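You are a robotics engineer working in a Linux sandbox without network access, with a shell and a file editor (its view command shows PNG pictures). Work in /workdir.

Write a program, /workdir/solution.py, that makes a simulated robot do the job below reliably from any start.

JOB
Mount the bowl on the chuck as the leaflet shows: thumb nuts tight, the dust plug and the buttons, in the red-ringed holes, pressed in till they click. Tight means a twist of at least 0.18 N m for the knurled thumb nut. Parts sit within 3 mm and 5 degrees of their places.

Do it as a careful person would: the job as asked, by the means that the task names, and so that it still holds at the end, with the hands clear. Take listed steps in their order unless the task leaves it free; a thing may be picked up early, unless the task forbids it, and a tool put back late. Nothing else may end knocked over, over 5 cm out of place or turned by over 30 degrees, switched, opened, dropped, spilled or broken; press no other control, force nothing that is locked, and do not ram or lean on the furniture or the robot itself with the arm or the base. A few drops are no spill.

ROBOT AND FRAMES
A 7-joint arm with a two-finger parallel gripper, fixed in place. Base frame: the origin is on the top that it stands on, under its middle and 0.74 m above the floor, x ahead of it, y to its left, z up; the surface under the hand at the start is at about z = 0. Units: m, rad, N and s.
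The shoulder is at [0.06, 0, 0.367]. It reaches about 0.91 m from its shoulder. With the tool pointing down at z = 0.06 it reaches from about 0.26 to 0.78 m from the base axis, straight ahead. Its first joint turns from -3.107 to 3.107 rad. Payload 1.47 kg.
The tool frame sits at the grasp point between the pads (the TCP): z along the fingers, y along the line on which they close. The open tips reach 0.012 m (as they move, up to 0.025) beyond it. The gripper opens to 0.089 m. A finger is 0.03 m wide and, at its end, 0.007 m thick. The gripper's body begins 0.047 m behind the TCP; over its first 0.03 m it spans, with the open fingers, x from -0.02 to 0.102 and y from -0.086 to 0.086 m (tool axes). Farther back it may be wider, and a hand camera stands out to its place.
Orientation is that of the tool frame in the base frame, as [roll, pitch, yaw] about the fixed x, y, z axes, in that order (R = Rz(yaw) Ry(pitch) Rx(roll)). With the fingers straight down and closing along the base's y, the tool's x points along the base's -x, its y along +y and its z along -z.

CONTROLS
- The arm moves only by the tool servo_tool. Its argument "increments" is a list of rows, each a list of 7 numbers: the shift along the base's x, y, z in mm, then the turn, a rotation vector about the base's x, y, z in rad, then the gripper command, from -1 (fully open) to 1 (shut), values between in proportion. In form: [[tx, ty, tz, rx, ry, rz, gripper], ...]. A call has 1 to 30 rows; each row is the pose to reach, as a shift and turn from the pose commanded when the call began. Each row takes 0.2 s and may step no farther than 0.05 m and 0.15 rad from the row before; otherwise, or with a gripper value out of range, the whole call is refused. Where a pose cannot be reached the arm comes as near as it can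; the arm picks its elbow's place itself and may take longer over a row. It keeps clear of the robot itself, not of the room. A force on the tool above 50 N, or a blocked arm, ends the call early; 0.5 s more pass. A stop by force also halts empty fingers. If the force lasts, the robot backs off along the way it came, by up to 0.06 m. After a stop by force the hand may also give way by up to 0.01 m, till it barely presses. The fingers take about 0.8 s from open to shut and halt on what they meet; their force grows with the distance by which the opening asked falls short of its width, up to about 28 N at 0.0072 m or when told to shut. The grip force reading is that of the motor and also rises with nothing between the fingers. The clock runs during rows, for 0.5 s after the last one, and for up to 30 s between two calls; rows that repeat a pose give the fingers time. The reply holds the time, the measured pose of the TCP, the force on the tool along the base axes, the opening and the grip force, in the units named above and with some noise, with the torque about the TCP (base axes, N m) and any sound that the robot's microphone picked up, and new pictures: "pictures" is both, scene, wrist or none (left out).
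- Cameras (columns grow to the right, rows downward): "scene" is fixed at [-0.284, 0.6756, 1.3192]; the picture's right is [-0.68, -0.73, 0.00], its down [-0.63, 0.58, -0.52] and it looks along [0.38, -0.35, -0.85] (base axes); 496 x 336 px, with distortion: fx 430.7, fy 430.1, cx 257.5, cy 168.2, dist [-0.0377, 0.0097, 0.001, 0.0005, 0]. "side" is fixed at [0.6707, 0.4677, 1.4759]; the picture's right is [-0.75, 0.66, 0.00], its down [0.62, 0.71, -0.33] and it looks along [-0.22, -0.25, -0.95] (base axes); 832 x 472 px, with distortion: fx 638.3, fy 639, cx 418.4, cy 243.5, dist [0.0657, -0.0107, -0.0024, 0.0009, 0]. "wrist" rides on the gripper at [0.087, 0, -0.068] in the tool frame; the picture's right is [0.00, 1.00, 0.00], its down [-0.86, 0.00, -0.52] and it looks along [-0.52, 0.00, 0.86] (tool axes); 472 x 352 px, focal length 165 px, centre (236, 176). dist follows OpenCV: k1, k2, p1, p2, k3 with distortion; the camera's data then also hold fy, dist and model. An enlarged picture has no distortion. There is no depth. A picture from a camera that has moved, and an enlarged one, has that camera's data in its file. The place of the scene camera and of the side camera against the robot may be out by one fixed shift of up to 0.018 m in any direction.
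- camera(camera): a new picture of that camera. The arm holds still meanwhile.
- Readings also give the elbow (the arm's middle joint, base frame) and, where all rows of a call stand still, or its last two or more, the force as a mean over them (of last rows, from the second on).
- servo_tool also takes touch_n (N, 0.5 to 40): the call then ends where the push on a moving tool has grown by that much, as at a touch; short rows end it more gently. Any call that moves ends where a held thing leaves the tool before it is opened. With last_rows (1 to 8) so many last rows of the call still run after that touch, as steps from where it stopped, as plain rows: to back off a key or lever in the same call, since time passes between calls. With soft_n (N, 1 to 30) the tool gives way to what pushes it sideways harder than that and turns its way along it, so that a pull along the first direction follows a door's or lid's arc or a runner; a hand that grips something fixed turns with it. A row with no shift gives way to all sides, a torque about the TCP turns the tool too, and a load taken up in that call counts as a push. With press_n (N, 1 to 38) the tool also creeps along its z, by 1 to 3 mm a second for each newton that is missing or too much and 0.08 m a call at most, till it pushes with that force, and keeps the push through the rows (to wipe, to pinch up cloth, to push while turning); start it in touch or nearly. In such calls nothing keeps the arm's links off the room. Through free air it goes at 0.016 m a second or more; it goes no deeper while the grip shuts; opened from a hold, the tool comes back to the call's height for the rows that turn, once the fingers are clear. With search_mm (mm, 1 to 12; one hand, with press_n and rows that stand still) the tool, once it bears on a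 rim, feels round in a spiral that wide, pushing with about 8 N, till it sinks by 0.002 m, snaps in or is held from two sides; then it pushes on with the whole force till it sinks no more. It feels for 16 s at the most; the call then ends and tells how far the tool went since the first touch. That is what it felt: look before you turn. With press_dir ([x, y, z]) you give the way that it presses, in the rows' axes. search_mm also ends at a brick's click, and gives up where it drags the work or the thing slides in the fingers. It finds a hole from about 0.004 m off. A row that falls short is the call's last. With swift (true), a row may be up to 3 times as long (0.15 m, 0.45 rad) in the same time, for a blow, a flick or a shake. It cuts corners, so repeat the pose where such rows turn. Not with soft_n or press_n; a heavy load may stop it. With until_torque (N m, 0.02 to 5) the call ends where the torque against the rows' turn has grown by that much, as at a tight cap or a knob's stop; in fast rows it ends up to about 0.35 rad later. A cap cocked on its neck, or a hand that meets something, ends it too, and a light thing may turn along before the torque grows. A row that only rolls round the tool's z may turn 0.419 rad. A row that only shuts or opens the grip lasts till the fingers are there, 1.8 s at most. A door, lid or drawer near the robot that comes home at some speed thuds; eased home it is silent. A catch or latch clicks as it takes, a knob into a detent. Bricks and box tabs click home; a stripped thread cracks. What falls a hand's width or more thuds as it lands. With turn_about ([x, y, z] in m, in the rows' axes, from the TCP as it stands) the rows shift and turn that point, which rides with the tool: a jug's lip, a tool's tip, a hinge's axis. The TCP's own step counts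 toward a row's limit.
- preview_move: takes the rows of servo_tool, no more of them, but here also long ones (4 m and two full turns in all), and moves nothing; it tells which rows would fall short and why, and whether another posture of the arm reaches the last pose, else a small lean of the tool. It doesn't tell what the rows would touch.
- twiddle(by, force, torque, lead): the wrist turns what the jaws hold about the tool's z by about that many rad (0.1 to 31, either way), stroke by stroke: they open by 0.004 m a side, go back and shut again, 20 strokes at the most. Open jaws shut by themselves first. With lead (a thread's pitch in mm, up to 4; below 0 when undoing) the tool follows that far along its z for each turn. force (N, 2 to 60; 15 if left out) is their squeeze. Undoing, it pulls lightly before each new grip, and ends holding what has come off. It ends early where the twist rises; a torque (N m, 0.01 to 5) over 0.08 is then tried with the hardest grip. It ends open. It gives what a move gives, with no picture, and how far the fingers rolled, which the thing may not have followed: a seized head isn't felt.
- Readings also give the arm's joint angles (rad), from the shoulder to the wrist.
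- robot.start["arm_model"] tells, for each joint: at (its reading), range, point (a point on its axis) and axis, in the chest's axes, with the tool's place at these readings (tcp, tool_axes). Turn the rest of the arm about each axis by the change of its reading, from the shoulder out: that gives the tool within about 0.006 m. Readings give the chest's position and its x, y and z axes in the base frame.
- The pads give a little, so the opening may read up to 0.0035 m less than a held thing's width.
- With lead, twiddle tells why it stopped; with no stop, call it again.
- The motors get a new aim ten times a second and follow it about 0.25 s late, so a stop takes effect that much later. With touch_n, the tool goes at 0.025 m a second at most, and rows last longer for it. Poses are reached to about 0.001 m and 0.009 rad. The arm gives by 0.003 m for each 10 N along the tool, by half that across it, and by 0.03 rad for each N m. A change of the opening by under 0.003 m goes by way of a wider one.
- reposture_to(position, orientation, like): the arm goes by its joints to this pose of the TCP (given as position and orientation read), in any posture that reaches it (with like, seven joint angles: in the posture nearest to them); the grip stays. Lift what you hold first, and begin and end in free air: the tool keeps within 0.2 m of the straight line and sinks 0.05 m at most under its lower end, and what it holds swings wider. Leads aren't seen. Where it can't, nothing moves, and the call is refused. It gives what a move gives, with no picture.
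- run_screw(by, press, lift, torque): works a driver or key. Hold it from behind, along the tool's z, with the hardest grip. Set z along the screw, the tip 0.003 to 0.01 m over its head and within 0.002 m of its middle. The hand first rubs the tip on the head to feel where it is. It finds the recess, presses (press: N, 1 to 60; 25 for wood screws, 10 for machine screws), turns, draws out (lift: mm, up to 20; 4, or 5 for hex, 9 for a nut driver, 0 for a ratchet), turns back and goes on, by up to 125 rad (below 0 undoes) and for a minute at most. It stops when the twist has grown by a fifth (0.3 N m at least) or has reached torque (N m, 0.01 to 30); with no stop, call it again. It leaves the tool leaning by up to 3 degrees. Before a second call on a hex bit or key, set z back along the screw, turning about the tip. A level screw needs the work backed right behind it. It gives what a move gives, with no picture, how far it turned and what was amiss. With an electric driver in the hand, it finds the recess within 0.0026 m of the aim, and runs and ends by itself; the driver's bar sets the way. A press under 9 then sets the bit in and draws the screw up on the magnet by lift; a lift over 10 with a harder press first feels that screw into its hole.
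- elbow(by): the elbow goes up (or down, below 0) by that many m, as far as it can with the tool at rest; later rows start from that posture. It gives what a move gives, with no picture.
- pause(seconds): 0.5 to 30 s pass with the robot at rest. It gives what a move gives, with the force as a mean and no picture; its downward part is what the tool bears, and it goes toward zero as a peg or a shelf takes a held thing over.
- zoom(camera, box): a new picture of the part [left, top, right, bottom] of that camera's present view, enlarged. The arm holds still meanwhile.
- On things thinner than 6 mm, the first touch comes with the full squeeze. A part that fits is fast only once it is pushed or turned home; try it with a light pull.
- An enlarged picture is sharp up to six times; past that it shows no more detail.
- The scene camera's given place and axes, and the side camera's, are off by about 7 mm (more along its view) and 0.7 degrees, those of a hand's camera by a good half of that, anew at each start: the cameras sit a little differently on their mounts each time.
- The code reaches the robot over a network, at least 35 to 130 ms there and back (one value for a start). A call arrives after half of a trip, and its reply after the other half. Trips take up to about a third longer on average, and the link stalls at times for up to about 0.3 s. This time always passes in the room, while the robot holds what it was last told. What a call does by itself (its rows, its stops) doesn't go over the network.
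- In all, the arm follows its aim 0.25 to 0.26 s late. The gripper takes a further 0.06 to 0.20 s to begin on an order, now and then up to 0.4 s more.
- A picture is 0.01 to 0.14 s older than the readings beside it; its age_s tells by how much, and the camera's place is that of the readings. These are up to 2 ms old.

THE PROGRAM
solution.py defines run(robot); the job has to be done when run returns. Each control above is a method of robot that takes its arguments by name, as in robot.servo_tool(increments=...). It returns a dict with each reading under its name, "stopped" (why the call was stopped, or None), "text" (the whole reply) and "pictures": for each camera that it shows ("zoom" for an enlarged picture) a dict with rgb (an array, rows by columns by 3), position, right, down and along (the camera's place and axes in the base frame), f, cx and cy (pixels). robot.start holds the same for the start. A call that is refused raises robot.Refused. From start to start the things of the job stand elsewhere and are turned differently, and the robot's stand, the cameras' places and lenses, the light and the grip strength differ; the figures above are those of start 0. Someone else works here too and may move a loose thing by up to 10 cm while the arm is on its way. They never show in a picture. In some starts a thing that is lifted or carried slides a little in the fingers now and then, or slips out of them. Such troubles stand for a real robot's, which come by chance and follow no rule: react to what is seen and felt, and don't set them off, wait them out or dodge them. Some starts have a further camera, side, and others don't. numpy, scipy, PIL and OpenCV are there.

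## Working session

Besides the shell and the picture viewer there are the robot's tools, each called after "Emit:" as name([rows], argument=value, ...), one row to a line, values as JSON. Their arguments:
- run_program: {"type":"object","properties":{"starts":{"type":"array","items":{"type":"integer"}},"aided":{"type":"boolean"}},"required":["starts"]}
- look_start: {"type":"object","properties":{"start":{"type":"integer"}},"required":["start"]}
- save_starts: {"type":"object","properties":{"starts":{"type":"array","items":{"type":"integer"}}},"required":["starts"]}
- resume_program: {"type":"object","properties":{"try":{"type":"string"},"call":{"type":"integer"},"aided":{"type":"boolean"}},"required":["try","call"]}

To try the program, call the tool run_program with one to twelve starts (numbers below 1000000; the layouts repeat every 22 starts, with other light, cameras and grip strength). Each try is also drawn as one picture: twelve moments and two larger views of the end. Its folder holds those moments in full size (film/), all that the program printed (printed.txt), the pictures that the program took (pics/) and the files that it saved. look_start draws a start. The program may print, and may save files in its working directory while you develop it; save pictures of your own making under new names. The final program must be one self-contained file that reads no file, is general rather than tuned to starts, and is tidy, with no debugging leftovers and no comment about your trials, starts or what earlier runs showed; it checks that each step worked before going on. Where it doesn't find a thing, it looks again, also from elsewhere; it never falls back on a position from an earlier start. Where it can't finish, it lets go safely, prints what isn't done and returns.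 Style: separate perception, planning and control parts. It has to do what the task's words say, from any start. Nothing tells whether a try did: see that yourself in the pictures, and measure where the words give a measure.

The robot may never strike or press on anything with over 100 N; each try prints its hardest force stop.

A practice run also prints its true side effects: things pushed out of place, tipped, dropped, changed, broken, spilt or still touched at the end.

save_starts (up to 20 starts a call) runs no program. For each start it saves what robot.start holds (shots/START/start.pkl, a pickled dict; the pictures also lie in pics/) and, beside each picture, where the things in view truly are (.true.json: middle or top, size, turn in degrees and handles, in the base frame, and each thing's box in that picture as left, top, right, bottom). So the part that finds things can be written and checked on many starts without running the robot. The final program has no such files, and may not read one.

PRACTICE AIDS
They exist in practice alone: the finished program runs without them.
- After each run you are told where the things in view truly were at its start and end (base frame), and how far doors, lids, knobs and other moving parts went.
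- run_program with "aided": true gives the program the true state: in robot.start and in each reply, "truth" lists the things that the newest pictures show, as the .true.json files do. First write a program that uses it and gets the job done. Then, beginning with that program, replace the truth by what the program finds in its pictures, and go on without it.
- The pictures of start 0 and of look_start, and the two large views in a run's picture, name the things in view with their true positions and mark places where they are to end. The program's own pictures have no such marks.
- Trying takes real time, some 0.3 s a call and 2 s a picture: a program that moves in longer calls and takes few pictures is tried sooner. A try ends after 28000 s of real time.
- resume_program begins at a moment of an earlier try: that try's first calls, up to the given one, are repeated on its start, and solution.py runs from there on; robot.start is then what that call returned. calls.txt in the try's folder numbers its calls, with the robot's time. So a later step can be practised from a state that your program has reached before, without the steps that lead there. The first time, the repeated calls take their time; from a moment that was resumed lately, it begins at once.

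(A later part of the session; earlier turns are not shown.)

```bash
cd /workdir && cat src/e_job.py
```

```text
class Handler:
    """Looks for parts, takes them and puts them down."""

    SURVEY_HEIGHT = 0.34

    def __init__(self, robot):
        self.arm = Arm(robot)
        self.eye = Eye(robot, self.arm)
        self.start_views = [View(picture) for picture in robot.start["pictures"].values()]
        self.scene = Scene(TableMap(self.start_views), [cylinder(shift(), 1.5, 0, 0.27)])
        self.planner = Planner(self.arm.chain, self.scene)
        self.chuck = None
        self.hold = None          # on the part in the fingers
        self.taken = None         # that part as it last stood, till it is let go where it was meant to be

    # Getting about

    def travel(self, ways):
        """Goes to the beginning of the best way that can be got to and followed, and gives that way, or None."""
        arm, tried, blocked = self.arm, [], []
        for way in ways:
            if len(tried) == 8 or len(blocked) == 2:
                break
            if (any(Router.length(way.posture, posture) < 0.15 for posture in tried)
                    or any(np.abs(way.poses[0] - tool).max() < 0.4 for tool in blocked)):
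                continue
            tried.append(way.posture)
            opening = min(arm.asked_opening, way.opening)
            balls = self.hold.balls() if self.hold else hand_balls(opening)
            route = self.planner.route(arm.posture, way.posture, balls)
            if not route:
                continue
            arm.open_to(opening)
            if not self.follow(route):
                blocked.append(way.poses[0])
                continue
            if not self.hold:
                arm.open_to(way.opening)
            if len(way.poses) == 1 or arm.can_pass(way.poses[1:]):
                return way
            self.planner.spoilt.append(way.goal)
        return None

    def follow(self, route):
        """Passes the postures of a route; tells whether it could. Where the hand meets something, it goes back."""
        for posture in route:
            last = self.arm.posture
            arrived = self.arm.swing(posture)
            self.check_grip()
            if self.arm.force > 8:
                self.arm.swing(last)
                return False
            if not arrived:
                return False
        return True

    def check_grip(self):
        if self.hold and not self.arm.holds(self.hold.width):
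            raise Setback(f"the {self.hold.kind.name} is not in the fingers")

    def go_to(self, tool):
        """Brings the open hand to a pose in free air; tells whether it could."""
        ways = self.planner.followable([Way(tool[None], 0)], self.arm.posture, hand_balls(FULL_OPENING))
        return self.travel(ways) is not None

    def face(self, point, distance, **wishes):
        """Brings the camera to where it sees a point; tells whether it could."""
        return self.travel(self.planner.viewpoints(point, distance, self.arm.posture, **wishes)) is not None

    # Looking

    def survey(self, side=-1):
        """Sweeps the camera round over the table; gives the views."""
        views = []
        for azimuth in np.radians(np.arange(-125, 150, 25)):
            point = ARM_FOOT + polar(0.36, azimuth)
            tool = shift(*point, self.SURVEY_HEIGHT) @ tool_down(azimuth + side * np.pi / 2, 0.15)
            if self.scene.table.inside(point) > -0.03 and self.go_to(tool):
                views += self.eye.halves()
        return views

    def learn_scene(self):
        """Finds the table, the leaflet, the chuck and the loose things; gives the chuck's frame."""
        self.arm.rise_to(self.SURVEY_HEIGHT + 0.01, step=0.03)
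        views = []
        for side in (-1, 1):
            views += self.survey(side)
            table = self.scene.table = TableMap(views)
            for view in self.start_views:
                table.note(view)
            middle, leaflet = find_chuck(views, table), find_leaflet(views, table)
            if middle is None or leaflet is None:
                continue
            self.scene.fixed = leaflet_solids(leaflet) + [cylinder(shift(*middle), BOARD_RADIUS, 0, STUD_TOP)]
            views += self.circle(np.r_[middle, BOARD_TOP])
            fit = calibrate(views, middle)
            if fit is not None:
                chuck, self.eye.seat = fit
                views = [self.eye.corrected(view) for view in views]
                self.scene.table = TableMap(views)
                self.scene.fixed = leaflet_solids(true_up_leaflet(views, leaflet)) + chuck_solids(chuck)
                for view in views:
                    self.scene.note(view)
                return chuck
        raise Stuck("the chuck or the leaflet was not found")

    def circle(self, middle):
        """Views of the chuck with the hand turned many ways."""
        views, outward = [], bearing(middle[:2] - ARM_FOOT)
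        for turn, tilt, ray, distance in ((-2.2, 0, 0.15, 0.3), (-1.1, 0.35, 0.15, 0.27), (0, 0, 0.15, 0.28),
                                          (1.1, -0.2, 0.15, 0.3), (2.2, 0.2, 0.15, 0.3), (2.8, 0, 0.15, 0.25)):
            if self.go_to(aimed_at(middle, outward + turn, tilt, ray, distance)):
                views.append(self.eye.close_up(middle, 0.16))
        return views

    def look_round(self, spot):
        point = np.r_[spot[:2], 0.01]
        if self.face(point, 0.28):
            self.scene.note(self.eye.close_up(point, 0.2))

    def look_at_unseen(self):
        """Looks at the patches of the table that have not been seen bare, one at each step."""
        points, looked = self.scene.table.points, np.zeros_like(self.scene.table.bare)
        for _ in range(12):
            depth = cv2.distanceTransform((self.scene.unseen() & ~looked).astype(np.uint8), cv2.DIST_L2, 3)
            if not depth.any():
                return
            point = points[np.unravel_index(depth.argmax(), depth.shape)]
            looked |= np.linalg.norm(points - point, axis=-1) < 0.07
            yield self.look_round(point)

    def views_of(self, point, radius, without=None):
        """Pictures of a place, each from another side, for as long as they are asked for."""
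        sights = []
        for _ in range(3):
            if self.face(point, 0.12 + radius, without=without, unlike=sights):
                view = self.eye.close_up(point, radius)
                sights.append(view.sight(point))
                yield view

    def look_on_top(self, kind, frame, height, reach=0.13, instead=None):
        """Looks for a part that fell onto what stands at the frame; at the chuck, also under the jaws.

        What it finds may take the place of an earlier sighting."""
        views = list(self.views_of(apply(frame, (0, 0, height)), reach + 0.02, instead))
        for angle in np.radians(np.arange(22.5, 360, 45)) if frame is self.chuck else ():
            point = apply(frame, (*polar(0.09, angle), 0.035))
            if self.face(point, 0.24, like=frame[:3, :3] @ (*polar(-0.8, angle), -0.6)):
                views.append(self.eye.close_up(point, 0.11))
        found = find_perched(views, kind, self.scene, frame, reach, instead)
        if found:
            found.failures = instead.failures if instead else 0
            self.scene.things = [thing for thing in self.scene.things if thing is not instead] + [found]
        else:
            for view in views:
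                self.scene.note(view)

    def looks_for(self, kind, trail):
        """Looks in ever less likely places for a part, first along the trail on which it was lost."""
        yield from map(self.look_round, trail) if len(trail) else self.look_at_unseen()
        for side in (1, -1):
            self.scene.table.bare[:] = False
            for view in self.survey(side):
                self.scene.note(view)
            yield
            yield from self.look_at_unseen()
            if kind.topples:
                yield self.look_on_top(kind, self.chuck, 0.125)
                yield from (self.look_on_top(kind, flat.spot, 0.03) for flat in self.scene.flat_things())

    def search(self, kind, trail=()):
        """Looks for one more part of a kind; tells whether there is one."""
        known = len(self.scene.loose(kind))
        return any(len(self.scene.loose(kind)) > known for _ in self.looks_for(kind, trail))

    def inspect(self, thing):
        """Looks at a part and its neighbours from two sides, and notes just how they stand."""
        if thing.perched:
            return
        kind, middle, wide, close = thing.kind, thing.middle, [], []
        for _ in range(2):
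            sights = [view.sight(middle) for view in close]
            if not self.face(middle, 0.17 + 0.8 * kind.radius, without=thing, unlike=sights):
                break
            wide.append(self.eye.close_up(middle, 0.13 + 0.5 * kind.radius))
            self.scene.note(wide[-1])
            if thing not in self.scene.things:
                raise Setback(f"the {kind.name} is not where it was")
            close.append(self.eye.close_up(thing.middle, 0.035 + kind.radius))
        if not close:
            raise Setback(f"the {kind.name} cannot be looked at")
        found, match = measure(close, thing, 0.015)
        if match < (0.4 if kind.topples else 0.7):
            self.scene.things.remove(thing)
            self.scene.mistakes.append(thing)
            raise Setback(f"what was taken for a {kind.name} is none")
        thing.adopt(found)
        for other in self.scene.things:
            is_near = np.linalg.norm(other.middle - thing.middle) < 0.1 + other.kind.radius
            if other is not thing and other.blur > 0.0005 and is_near:
                found, match = measure(wide, other, 0.012, fine=False)
                if match > (0.4 if other.kind.topples else 0.62):
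                    other.adopt(found)

    # Taking and leaving

    def take(self, thing, seat):
        """Takes an inspected part, for its seat or to put it down in a better way."""
        if thing.askew and thing.failures < 3:
            raise NoHold(f"the {thing.kind.name} stands askew")
        arm, ways = self.arm, self.planner.take(thing, seat, self.arm.posture)
        can_leave = functools.cache(lambda hold: bool(self.planner.put_down(thing, hold, arm.posture)))
        way = self.travel(way for way in ways if way.hold.ends == "seated" or can_leave(way.hold))
        if way is None:
            raise NoHold(f"the {thing.kind.name} cannot be reached")
        hover, near, goal, aside, away = way.poses
        if not thing.perched and bare_share(self.eye.close_up(thing.middle, 0.035 + thing.kind.radius), thing) > 0.3:
            raise Setback(f"the {thing.kind.name} is not where it was")
        arrived = arm.move(near, touch_n=5) and arm.move(goal, 0.005, touch_n=4)
        if not (arrived or np.linalg.norm(pose_gap(arm.tool, goal)[0]) < (0.007 if thing.perched else 0.002)):
            arm.move(near, 0.01)
            arm.move(hover)
            self.planner.spoilt.append(goal)
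            raise (NoHold if thing.failures % 2 else Setback)(f"the fingers could not get round the {thing.kind.name}")
        arm.shut()
        self.scene.things.remove(thing)
        miss = np.linalg.inv(goal) @ arm.tool
        miss[1, 3] = 0            # the fingers centre the part between them
        self.hold, self.taken = replace(way.hold, tool=way.hold.tool @ miss), thing
        if not (self.comes_loose() if thing.perched else arm.holds(way.hold.width)):
            self.let_go(way.opening)
        arm.move(aside, 0.005)
        arm.move(away, 0.012)
        if self.hold is None:
            self.planner.spoilt.append(goal)
            raise Setback(f"the fingers did not close on the {thing.kind.name} as they should")
        self.check_grip()

    def comes_loose(self):
        """Tries with a light pull whether the fingers have shut on something loose."""
        grasp = self.arm.aim
        if self.still_holds() and not self.arm.move(shift(z=0.006) @ grasp, 0.001, touch_n=6):
            self.arm.move(grasp, 0.002)
            return False
        return self.still_holds()

    def jaw_has_slid(self):
        """Looks at a held jaw, and notes how it sits in the fingers if that has changed.

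        The other parts hang straight, and how far they sank is felt when they land."""
        if self.hold.kind is not JAW or self.hold.hangs:
            return False
        tool = self.arm.tool
        frame = tool @ np.linalg.inv(self.hold.tool)
        found = jaw_in_hand(self.eye.close_up(frame[:3, 3], 1.1 * JAW.radius + 0.012), tool, frame)
        if found is None:
            self.hold = replace(self.hold, hangs=True)
            self.arm.rise_to(0.22)
            return True
        move, turn = pose_gap(frame, found)
        if np.linalg.norm(move) < 0.0012 and np.linalg.norm(turn) < 0.035:
            return False
        self.hold = replace(self.hold, tool=np.linalg.inv(found) @ tool)
        return True

    def carry(self, plan):
        """Carries the held part to the beginning of the best of the planned ways; gives that way, or None."""
        self.jaw_has_slid()
        for _ in range(4):
            way = self.travel(plan())
            if way is None or not self.jaw_has_slid():
                break
        return way

    def put_down(self):
        """Puts the held part on a free spot of the table; gives it as it should then stand."""
        arm, thing = self.arm, self.taken
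        if self.hold.ends == "seated":
            self.hold = replace(self.hold, ends="upright")
        way = self.carry(lambda: self.planner.put_down(thing, self.hold, arm.posture))
        if way is None:
            raise Stuck(f"there is no way to put the {thing.kind.name} down")
        _, near, goal, aside, away = way.poses
        if self.hold.hangs:
            self.lay_flat(way)
        elif arm.move(near, touch_n=4) and arm.move(shift(z=0.006) @ goal, 0.005, touch_n=3):
            arm.move(shift(z=-0.005) @ goal, 0.0005, touch_n=1.5)
        self.check_grip()
        self.let_go(way.opening)
        moves = thing.moves + (way.thing.stance == thing.stance)
        placed = replace(way.thing, blur=0.002, failures=thing.failures, moves=moves)
        self.scene.things.append(placed)
        self.taken = None
        arm.move(aside, 0.008)
        arm.move(away)
        return placed

    def lay_flat(self, way):
        """Stands a hanging jaw on its far end and lowers the held end in an arc, so that its top comes up."""
        overhang = 1.05 * way.thing.frame[:3, :3] @ self.hold.overhang()
        for angle in np.radians([0, 20, 40, 60, 75, 90]):
            offset = overhang * (1 - np.sin(angle)) + np.linalg.norm(overhang) * np.cos(angle) * UP
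            self.arm.move(shift(*offset) @ way.goal, 0.005, touch_n=8)

    def let_go(self, opening):
        self.arm.open_to(opening)
        self.hold = None

    def make_room(self, thing):
        """Pushes or draws a part toward more room, or else takes away the part next to it."""
        arm = self.arm
        way = self.travel(self.planner.shoves(thing, arm.posture))
        if way is not None:
            _, near, start, end, aside, away = way.poses
            if arm.move(near, touch_n=5) and arm.move(start, 0.005, touch_n=3):
                arm.move(end, 0.003, **dict(press_n=6, press_dir=[0, 0, -1]) if way.drags else dict(touch_n=8))
            arm.move(shift(*pose_gap(end, aside)[0]) @ arm.aim, 0.008)
            arm.rise_to(away[2, 3])
            return
        gaps = {other: np.linalg.norm(other.middle - thing.middle) - other.kind.radius - thing.kind.radius
                for other in self.scene.things if other is not thing and other.kind is not PEG_BOARD}
        other = min(gaps, key=lambda other: gaps[other] + 0.02 * other.failures, default=None)
        if other is not None and gaps[other] < 0.06:
            other.failures += 1
            self.inspect(other)
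            self.take(other, None)
            self.put_down()

    def still_holds(self):
        """Whether the taken part is between the fingers at all, if perhaps turned."""
        self.hold = replace(self.hold, width=self.arm.opening) if self.hold and self.arm.opening > 0.002 else None
        return self.hold is not None

    def recover(self, thing, setback):
        """Empties the hand after a setback with a part, and looks again at where it happened."""
        thing.failures += 1
        while self.hold or setback:
            no_hold, setback = isinstance(setback, NoHold), None
            with contextlib.suppress(Setback):
                self.arm.rise_to(0.2 if self.still_holds() else 0.13)
                if self.hold:
                    thing = self.put_down()
                elif no_hold:
                    self.make_room(thing)
        lost, self.taken = self.taken, None
        if lost:
            ends = lost.spot[:2, 3], self.arm.tool[:2, 3]
            self.search(lost.kind, np.linspace(*ends, int(np.linalg.norm(ends[1] - ends[0]) / 0.15 + 1.5)))
            return
        if thing.perched or self.scene.may_be_perched(thing):
            self.look_on_top(thing.kind, shift(*thing.middle[:2]), max(thing.middle[2], 0.03), 0.05, thing)
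        self.look_round(thing.spot[:, 3])

    def stand_clear(self):
        """Sets down what the hand still holds, and lifts the hand."""
        with contextlib.suppress(Setback, Stuck):
            if self.still_holds():
                self.put_down()
        if self.still_holds():
            self.arm.move(shift(z=-lowest(self.arm.tool[None], self.hold.balls())[0]) @ self.arm.aim, 0.005, touch_n=3)
            self.let_go(self.hold.width + 0.01)
        self.arm.rise_to(0.3, 0.02)


class Job(Handler):
    """The leaflet's steps."""

    TWISTS = (0.25, 0.25, 0.25, 0.22, 0.22, 0.21)      # asked of a thumb nut in turn, all with a margin over 0.18 N m

    def run(self):
        self.chuck = self.learn_scene()
        self.seats = seats_on(self.chuck)
        self.clear_round_chuck()
        for seat in self.seats:
            if seat is self.seats_of(BUTTON)[0]:
                self.find_red_holes()
            self.mount(seat)

    def seats_of(self, kind):
        return [seat for seat in self.seats if seat.kind is kind]

    def left_to_do(self):
        mounted = collections.Counter(seat.kind for seat in self.scene.mounted)
        return [f"{kind.name} ({kind.count - mounted[kind]})" for kind in PARTS if mounted[kind] < kind.count]

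    def from_chuck(self, thing):
        return np.linalg.norm(thing.spot[:2, 3] - self.chuck[:2, 3])

    def would_be_hemmed_in(self, thing):
        """Whether a part would be hard to get at once the jaws are on."""
        self.scene.mounted = self.seats[:-1]
        ways = self.planner.take(thing, self.seats_of(thing.kind)[0], self.arm.posture)
        self.scene.mounted = []
        return not ways or ways[0].cost > 4

    def clear_round_chuck(self):
        """Moves away the small parts that the jaws would hem in."""
        cleared = set()
        for _ in range(30):
            waiting = [thing for thing in self.scene.loose(NUT) + self.scene.loose(BUTTON)
                       if self.from_chuck(thing) < 0.27 and thing not in cleared and thing.failures < 4]
            if not waiting:
                return
            thing = min(waiting, key=lambda thing: (thing.failures, self.from_chuck(thing)))
            try:
                self.inspect(thing)
                if self.would_be_hemmed_in(thing):
                    self.take(thing, None)
                    thing = self.put_down()
                cleared.add(thing)
            except Setback as setback:
                self.recover(thing, setback)

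    def mount(self, seat):
        """Finds a part for the seat, stands it up if need be, and makes it fast there."""
        kind, thing = seat.kind, None
        for attempt in range(16):
            if attempt == 8 or not self.scene.loose(kind):
                self.search(kind)
            if not self.scene.loose(kind):
                raise Stuck(f"no further {kind.name} was found")
            if thing not in self.scene.things:
                thing = min(self.scene.loose(kind), key=lambda thing: (thing.failures, self.from_chuck(thing)))
            try:
                self.inspect(thing)
                self.take(thing, seat)
                if self.hold.ends == "seated":
                    return self.fit(seat)
                thing = self.put_down()
            except Setback as setback:
                self.recover(thing, setback)
                thing = None
        raise Stuck(f"a {kind.name} could not be mounted")

    def fit(self, seat):
        """Brings the held part to its seat, makes it fast there, and checks that it is."""
        arm, kind, clicks = self.arm, seat.kind, self.arm.clicks
        for _ in range(2):
            way = self.carry(lambda: self.planner.seat(seat, [self.hold], arm.posture))
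            if way is None:
                raise Setback(f"the {kind.name} cannot be brought over its seat")
            if self.insert(kind, way.poses[2]):
                break
            self.planner.spoilt.append(way.goal)
            self.withdraw(way, 0.004)
        else:
            raise Setback(f"the {kind.name} does not go onto its seat")
        if kind is NUT:
            self.screw_down(seat, way)
        else:
            self.let_go(way.opening)
            self.withdraw(way)
        self.scene.mounted.append(seat)
        if kind is JAW:
            self.look_at_rings(seat)
        elif kind is not NUT and not self.is_seen_on(seat):
            self.scene.mounted.remove(seat)
            if kind is BOWL:
                self.scene.things.append(replace(seat, blur=0.0))
                self.taken = None
            raise Setback(f"the {kind.name} is not on its seat")
        self.taken = None
        if kind.clicks:
            self.press_home(seat, clicks)

    def withdraw(self, way, step=0.008):
        self.arm.move(shift(z=way.poses[-1][2, 3] - self.arm.aim[2, 3]) @ self.arm.aim, step)

    def insert(self, kind, goal):
        """Lowers the held part onto its stud or into its hole; tells whether it went in."""
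        arm, clicks = self.arm, self.arm.clicks

        def left():
            self.check_grip()
            return arm.tool[2, 3] - goal[2, 3]

        if not arm.move(shift(z=kind.lead_in + 0.008) @ goal, 0.005, touch_n=4):
            return False
        arm.move(shift(z=-0.004) @ goal, 0.001, touch_n=3)
        if kind is NUT:
            if left() > kind.lead_in - 0.001:
                arm.feel_for_hole(8, 3)
            return left() < kind.lead_in + 0.002
        within = 0.003 if kind is JAW else 0.55 * kind.lead_in
        if kind.clicks and left() < kind.lead_in - 0.0015 and arm.clicks == clicks:
            arm.move(shift(z=-0.004) @ goal, 0.001, touch_n=11)
        for _ in range(2):
            if left() > within and arm.clicks == clicks:
                arm.feel_for_hole(8 if kind is BOWL else 12, 4)
            if kind.clicks and left() < kind.lead_in and arm.clicks == clicks:
                arm.move(shift(z=-0.008) @ goal, 0.001, touch_n=18)
        if kind is BOWL and left() < within and np.linalg.norm(pose_gap(arm.tool, goal)[0][:2]) > 0.001:
            arm.move(shift(z=0.004) @ arm.aim, 0.002)
            arm.move(shift(z=0.003) @ goal, 0.001, touch_n=4)
            arm.move(shift(z=-0.004) @ goal, 0.001, touch_n=3)
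        return left() < within or arm.clicks > clicks

    def screw_down(self, seat, way):
        """Turns the nut on its stud till it is tight, and feels whether it is down on its jaw."""
        arm = self.arm
        for _ in range(8):
            tight = self.tighten(way.goal)
            self.let_go(NUT.width + 0.008)
            self.withdraw(way)
            excess = self.press_top(seat, 3)
            if excess < -0.002:
                raise Setback("the thumb nut is not on its stud")
            if tight and excess < 0.0015:
                return
            self.planner.spoilt.append(way.goal)
            way = self.travel(self.planner.seat(seat, holds_to_mount(NUT), arm.posture))
            if way is None:
                break
            arm.move(shift(z=excess) @ way.goal, 0.005, touch_n=4)
        raise Stuck("a thumb nut does not get tight on its jaw")

    def tighten(self, goal):
        """Turns the nut down, and follows it with the tool as far as the goal; tells whether it got tight."""
        arm, height = self.arm, self.arm.tool[2, 3] - goal[2, 3]
        for asked in self.TWISTS:
            turns, twist = arm.twiddle(THREAD_PITCH if height > 0.001 else 0.0001, asked)
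            if twist is None or twist >= min(self.TWISTS):
                return twist is not None
            height = max(height - turns * THREAD_PITCH, 0)
            lag = arm.tool[2, 3] - goal[2, 3] - height
            if abs(lag) > 0.001:
                arm.move(shift(z=-lag) @ arm.aim, 0.005, touch_n=4)
        return False

    def press_home(self, seat, clicks):
        """Presses a part in its hole down flat, till there is one more click and it is felt to be all the way in."""
        for force in (32, 38):
            excess, clicked = self.press_top(seat, force), self.arm.clicks > clicks
            if clicked and excess < 0.0006:
                return
        if excess > (0.002 if clicked else 0.001):
            self.scene.mounted.remove(seat)
            raise Stuck(f"a {seat.kind.name} does not click home")

    def press_top(self, seat, force):
        """Presses on a mounted part with the shut fingertips; gives how far it stands over its seat."""
        arm, way = self.arm, self.travel(self.planner.presses(seat, self.arm.posture))
        if way is None:
            raise Stuck(f"the top of a {seat.kind.name} cannot be reached")
        if arm.move(shift(z=0.004 + seat.kind.clicks * seat.kind.lead_in / 2) @ way.goal, 0.005, touch_n=4):
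            arm.move(shift(z=-0.002 - 0.0004 * force) @ way.goal, 0.001, touch_n=force)
        excess = arm.tool[2, 3] - way.goal[2, 3]
        self.withdraw(way, 0.015)
        return excess

    def is_seen_on(self, seat):
        """Looks whether the part that was just let go is on its seat."""
        radius = 0.02 + seat.kind.radius
        views = itertools.chain([self.eye.close_up(seat.middle, radius)], self.views_of(seat.middle, radius, seat))
        return any(shows_mounted(view, seat) for view in views)

    def look_at_rings(self, jaw):
        """The middles of the red rings of a jaw on its seat."""
        rings = [None] * len(RED_HOLES)
        for view in self.views_of(apply(jaw.frame, RED_HOLES.mean(0)), 0.07, jaw):
            rings = [new if known is None else known for known, new in zip(rings, red_rings(view, jaw.frame, 0.004))]
            if all(ring is not None for ring in rings):
                return rings
        raise Stuck("a jaw's red rings are not where they belong")

    def find_red_holes(self):
        """Puts the buttons' seats into the red rings."""
        rings = [ring for jaw in self.seats_of(JAW) for ring in self.look_at_rings(jaw)]
        for button, ring in zip(self.seats_of(BUTTON), rings):
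            button.spot = shift(*ring - BUTTON_PIN * UP)


def run(robot):
    job = Job(robot)
    try:
        job.run()
        print("All parts are mounted.")
    except Exception as trouble:  # whatever stops the job, the hand is to end empty and clear
        print(f"{type(trouble).__name__}: {trouble}. Not mounted: {', '.join(job.left_to_do())}.")
    job.stand_clear()
```

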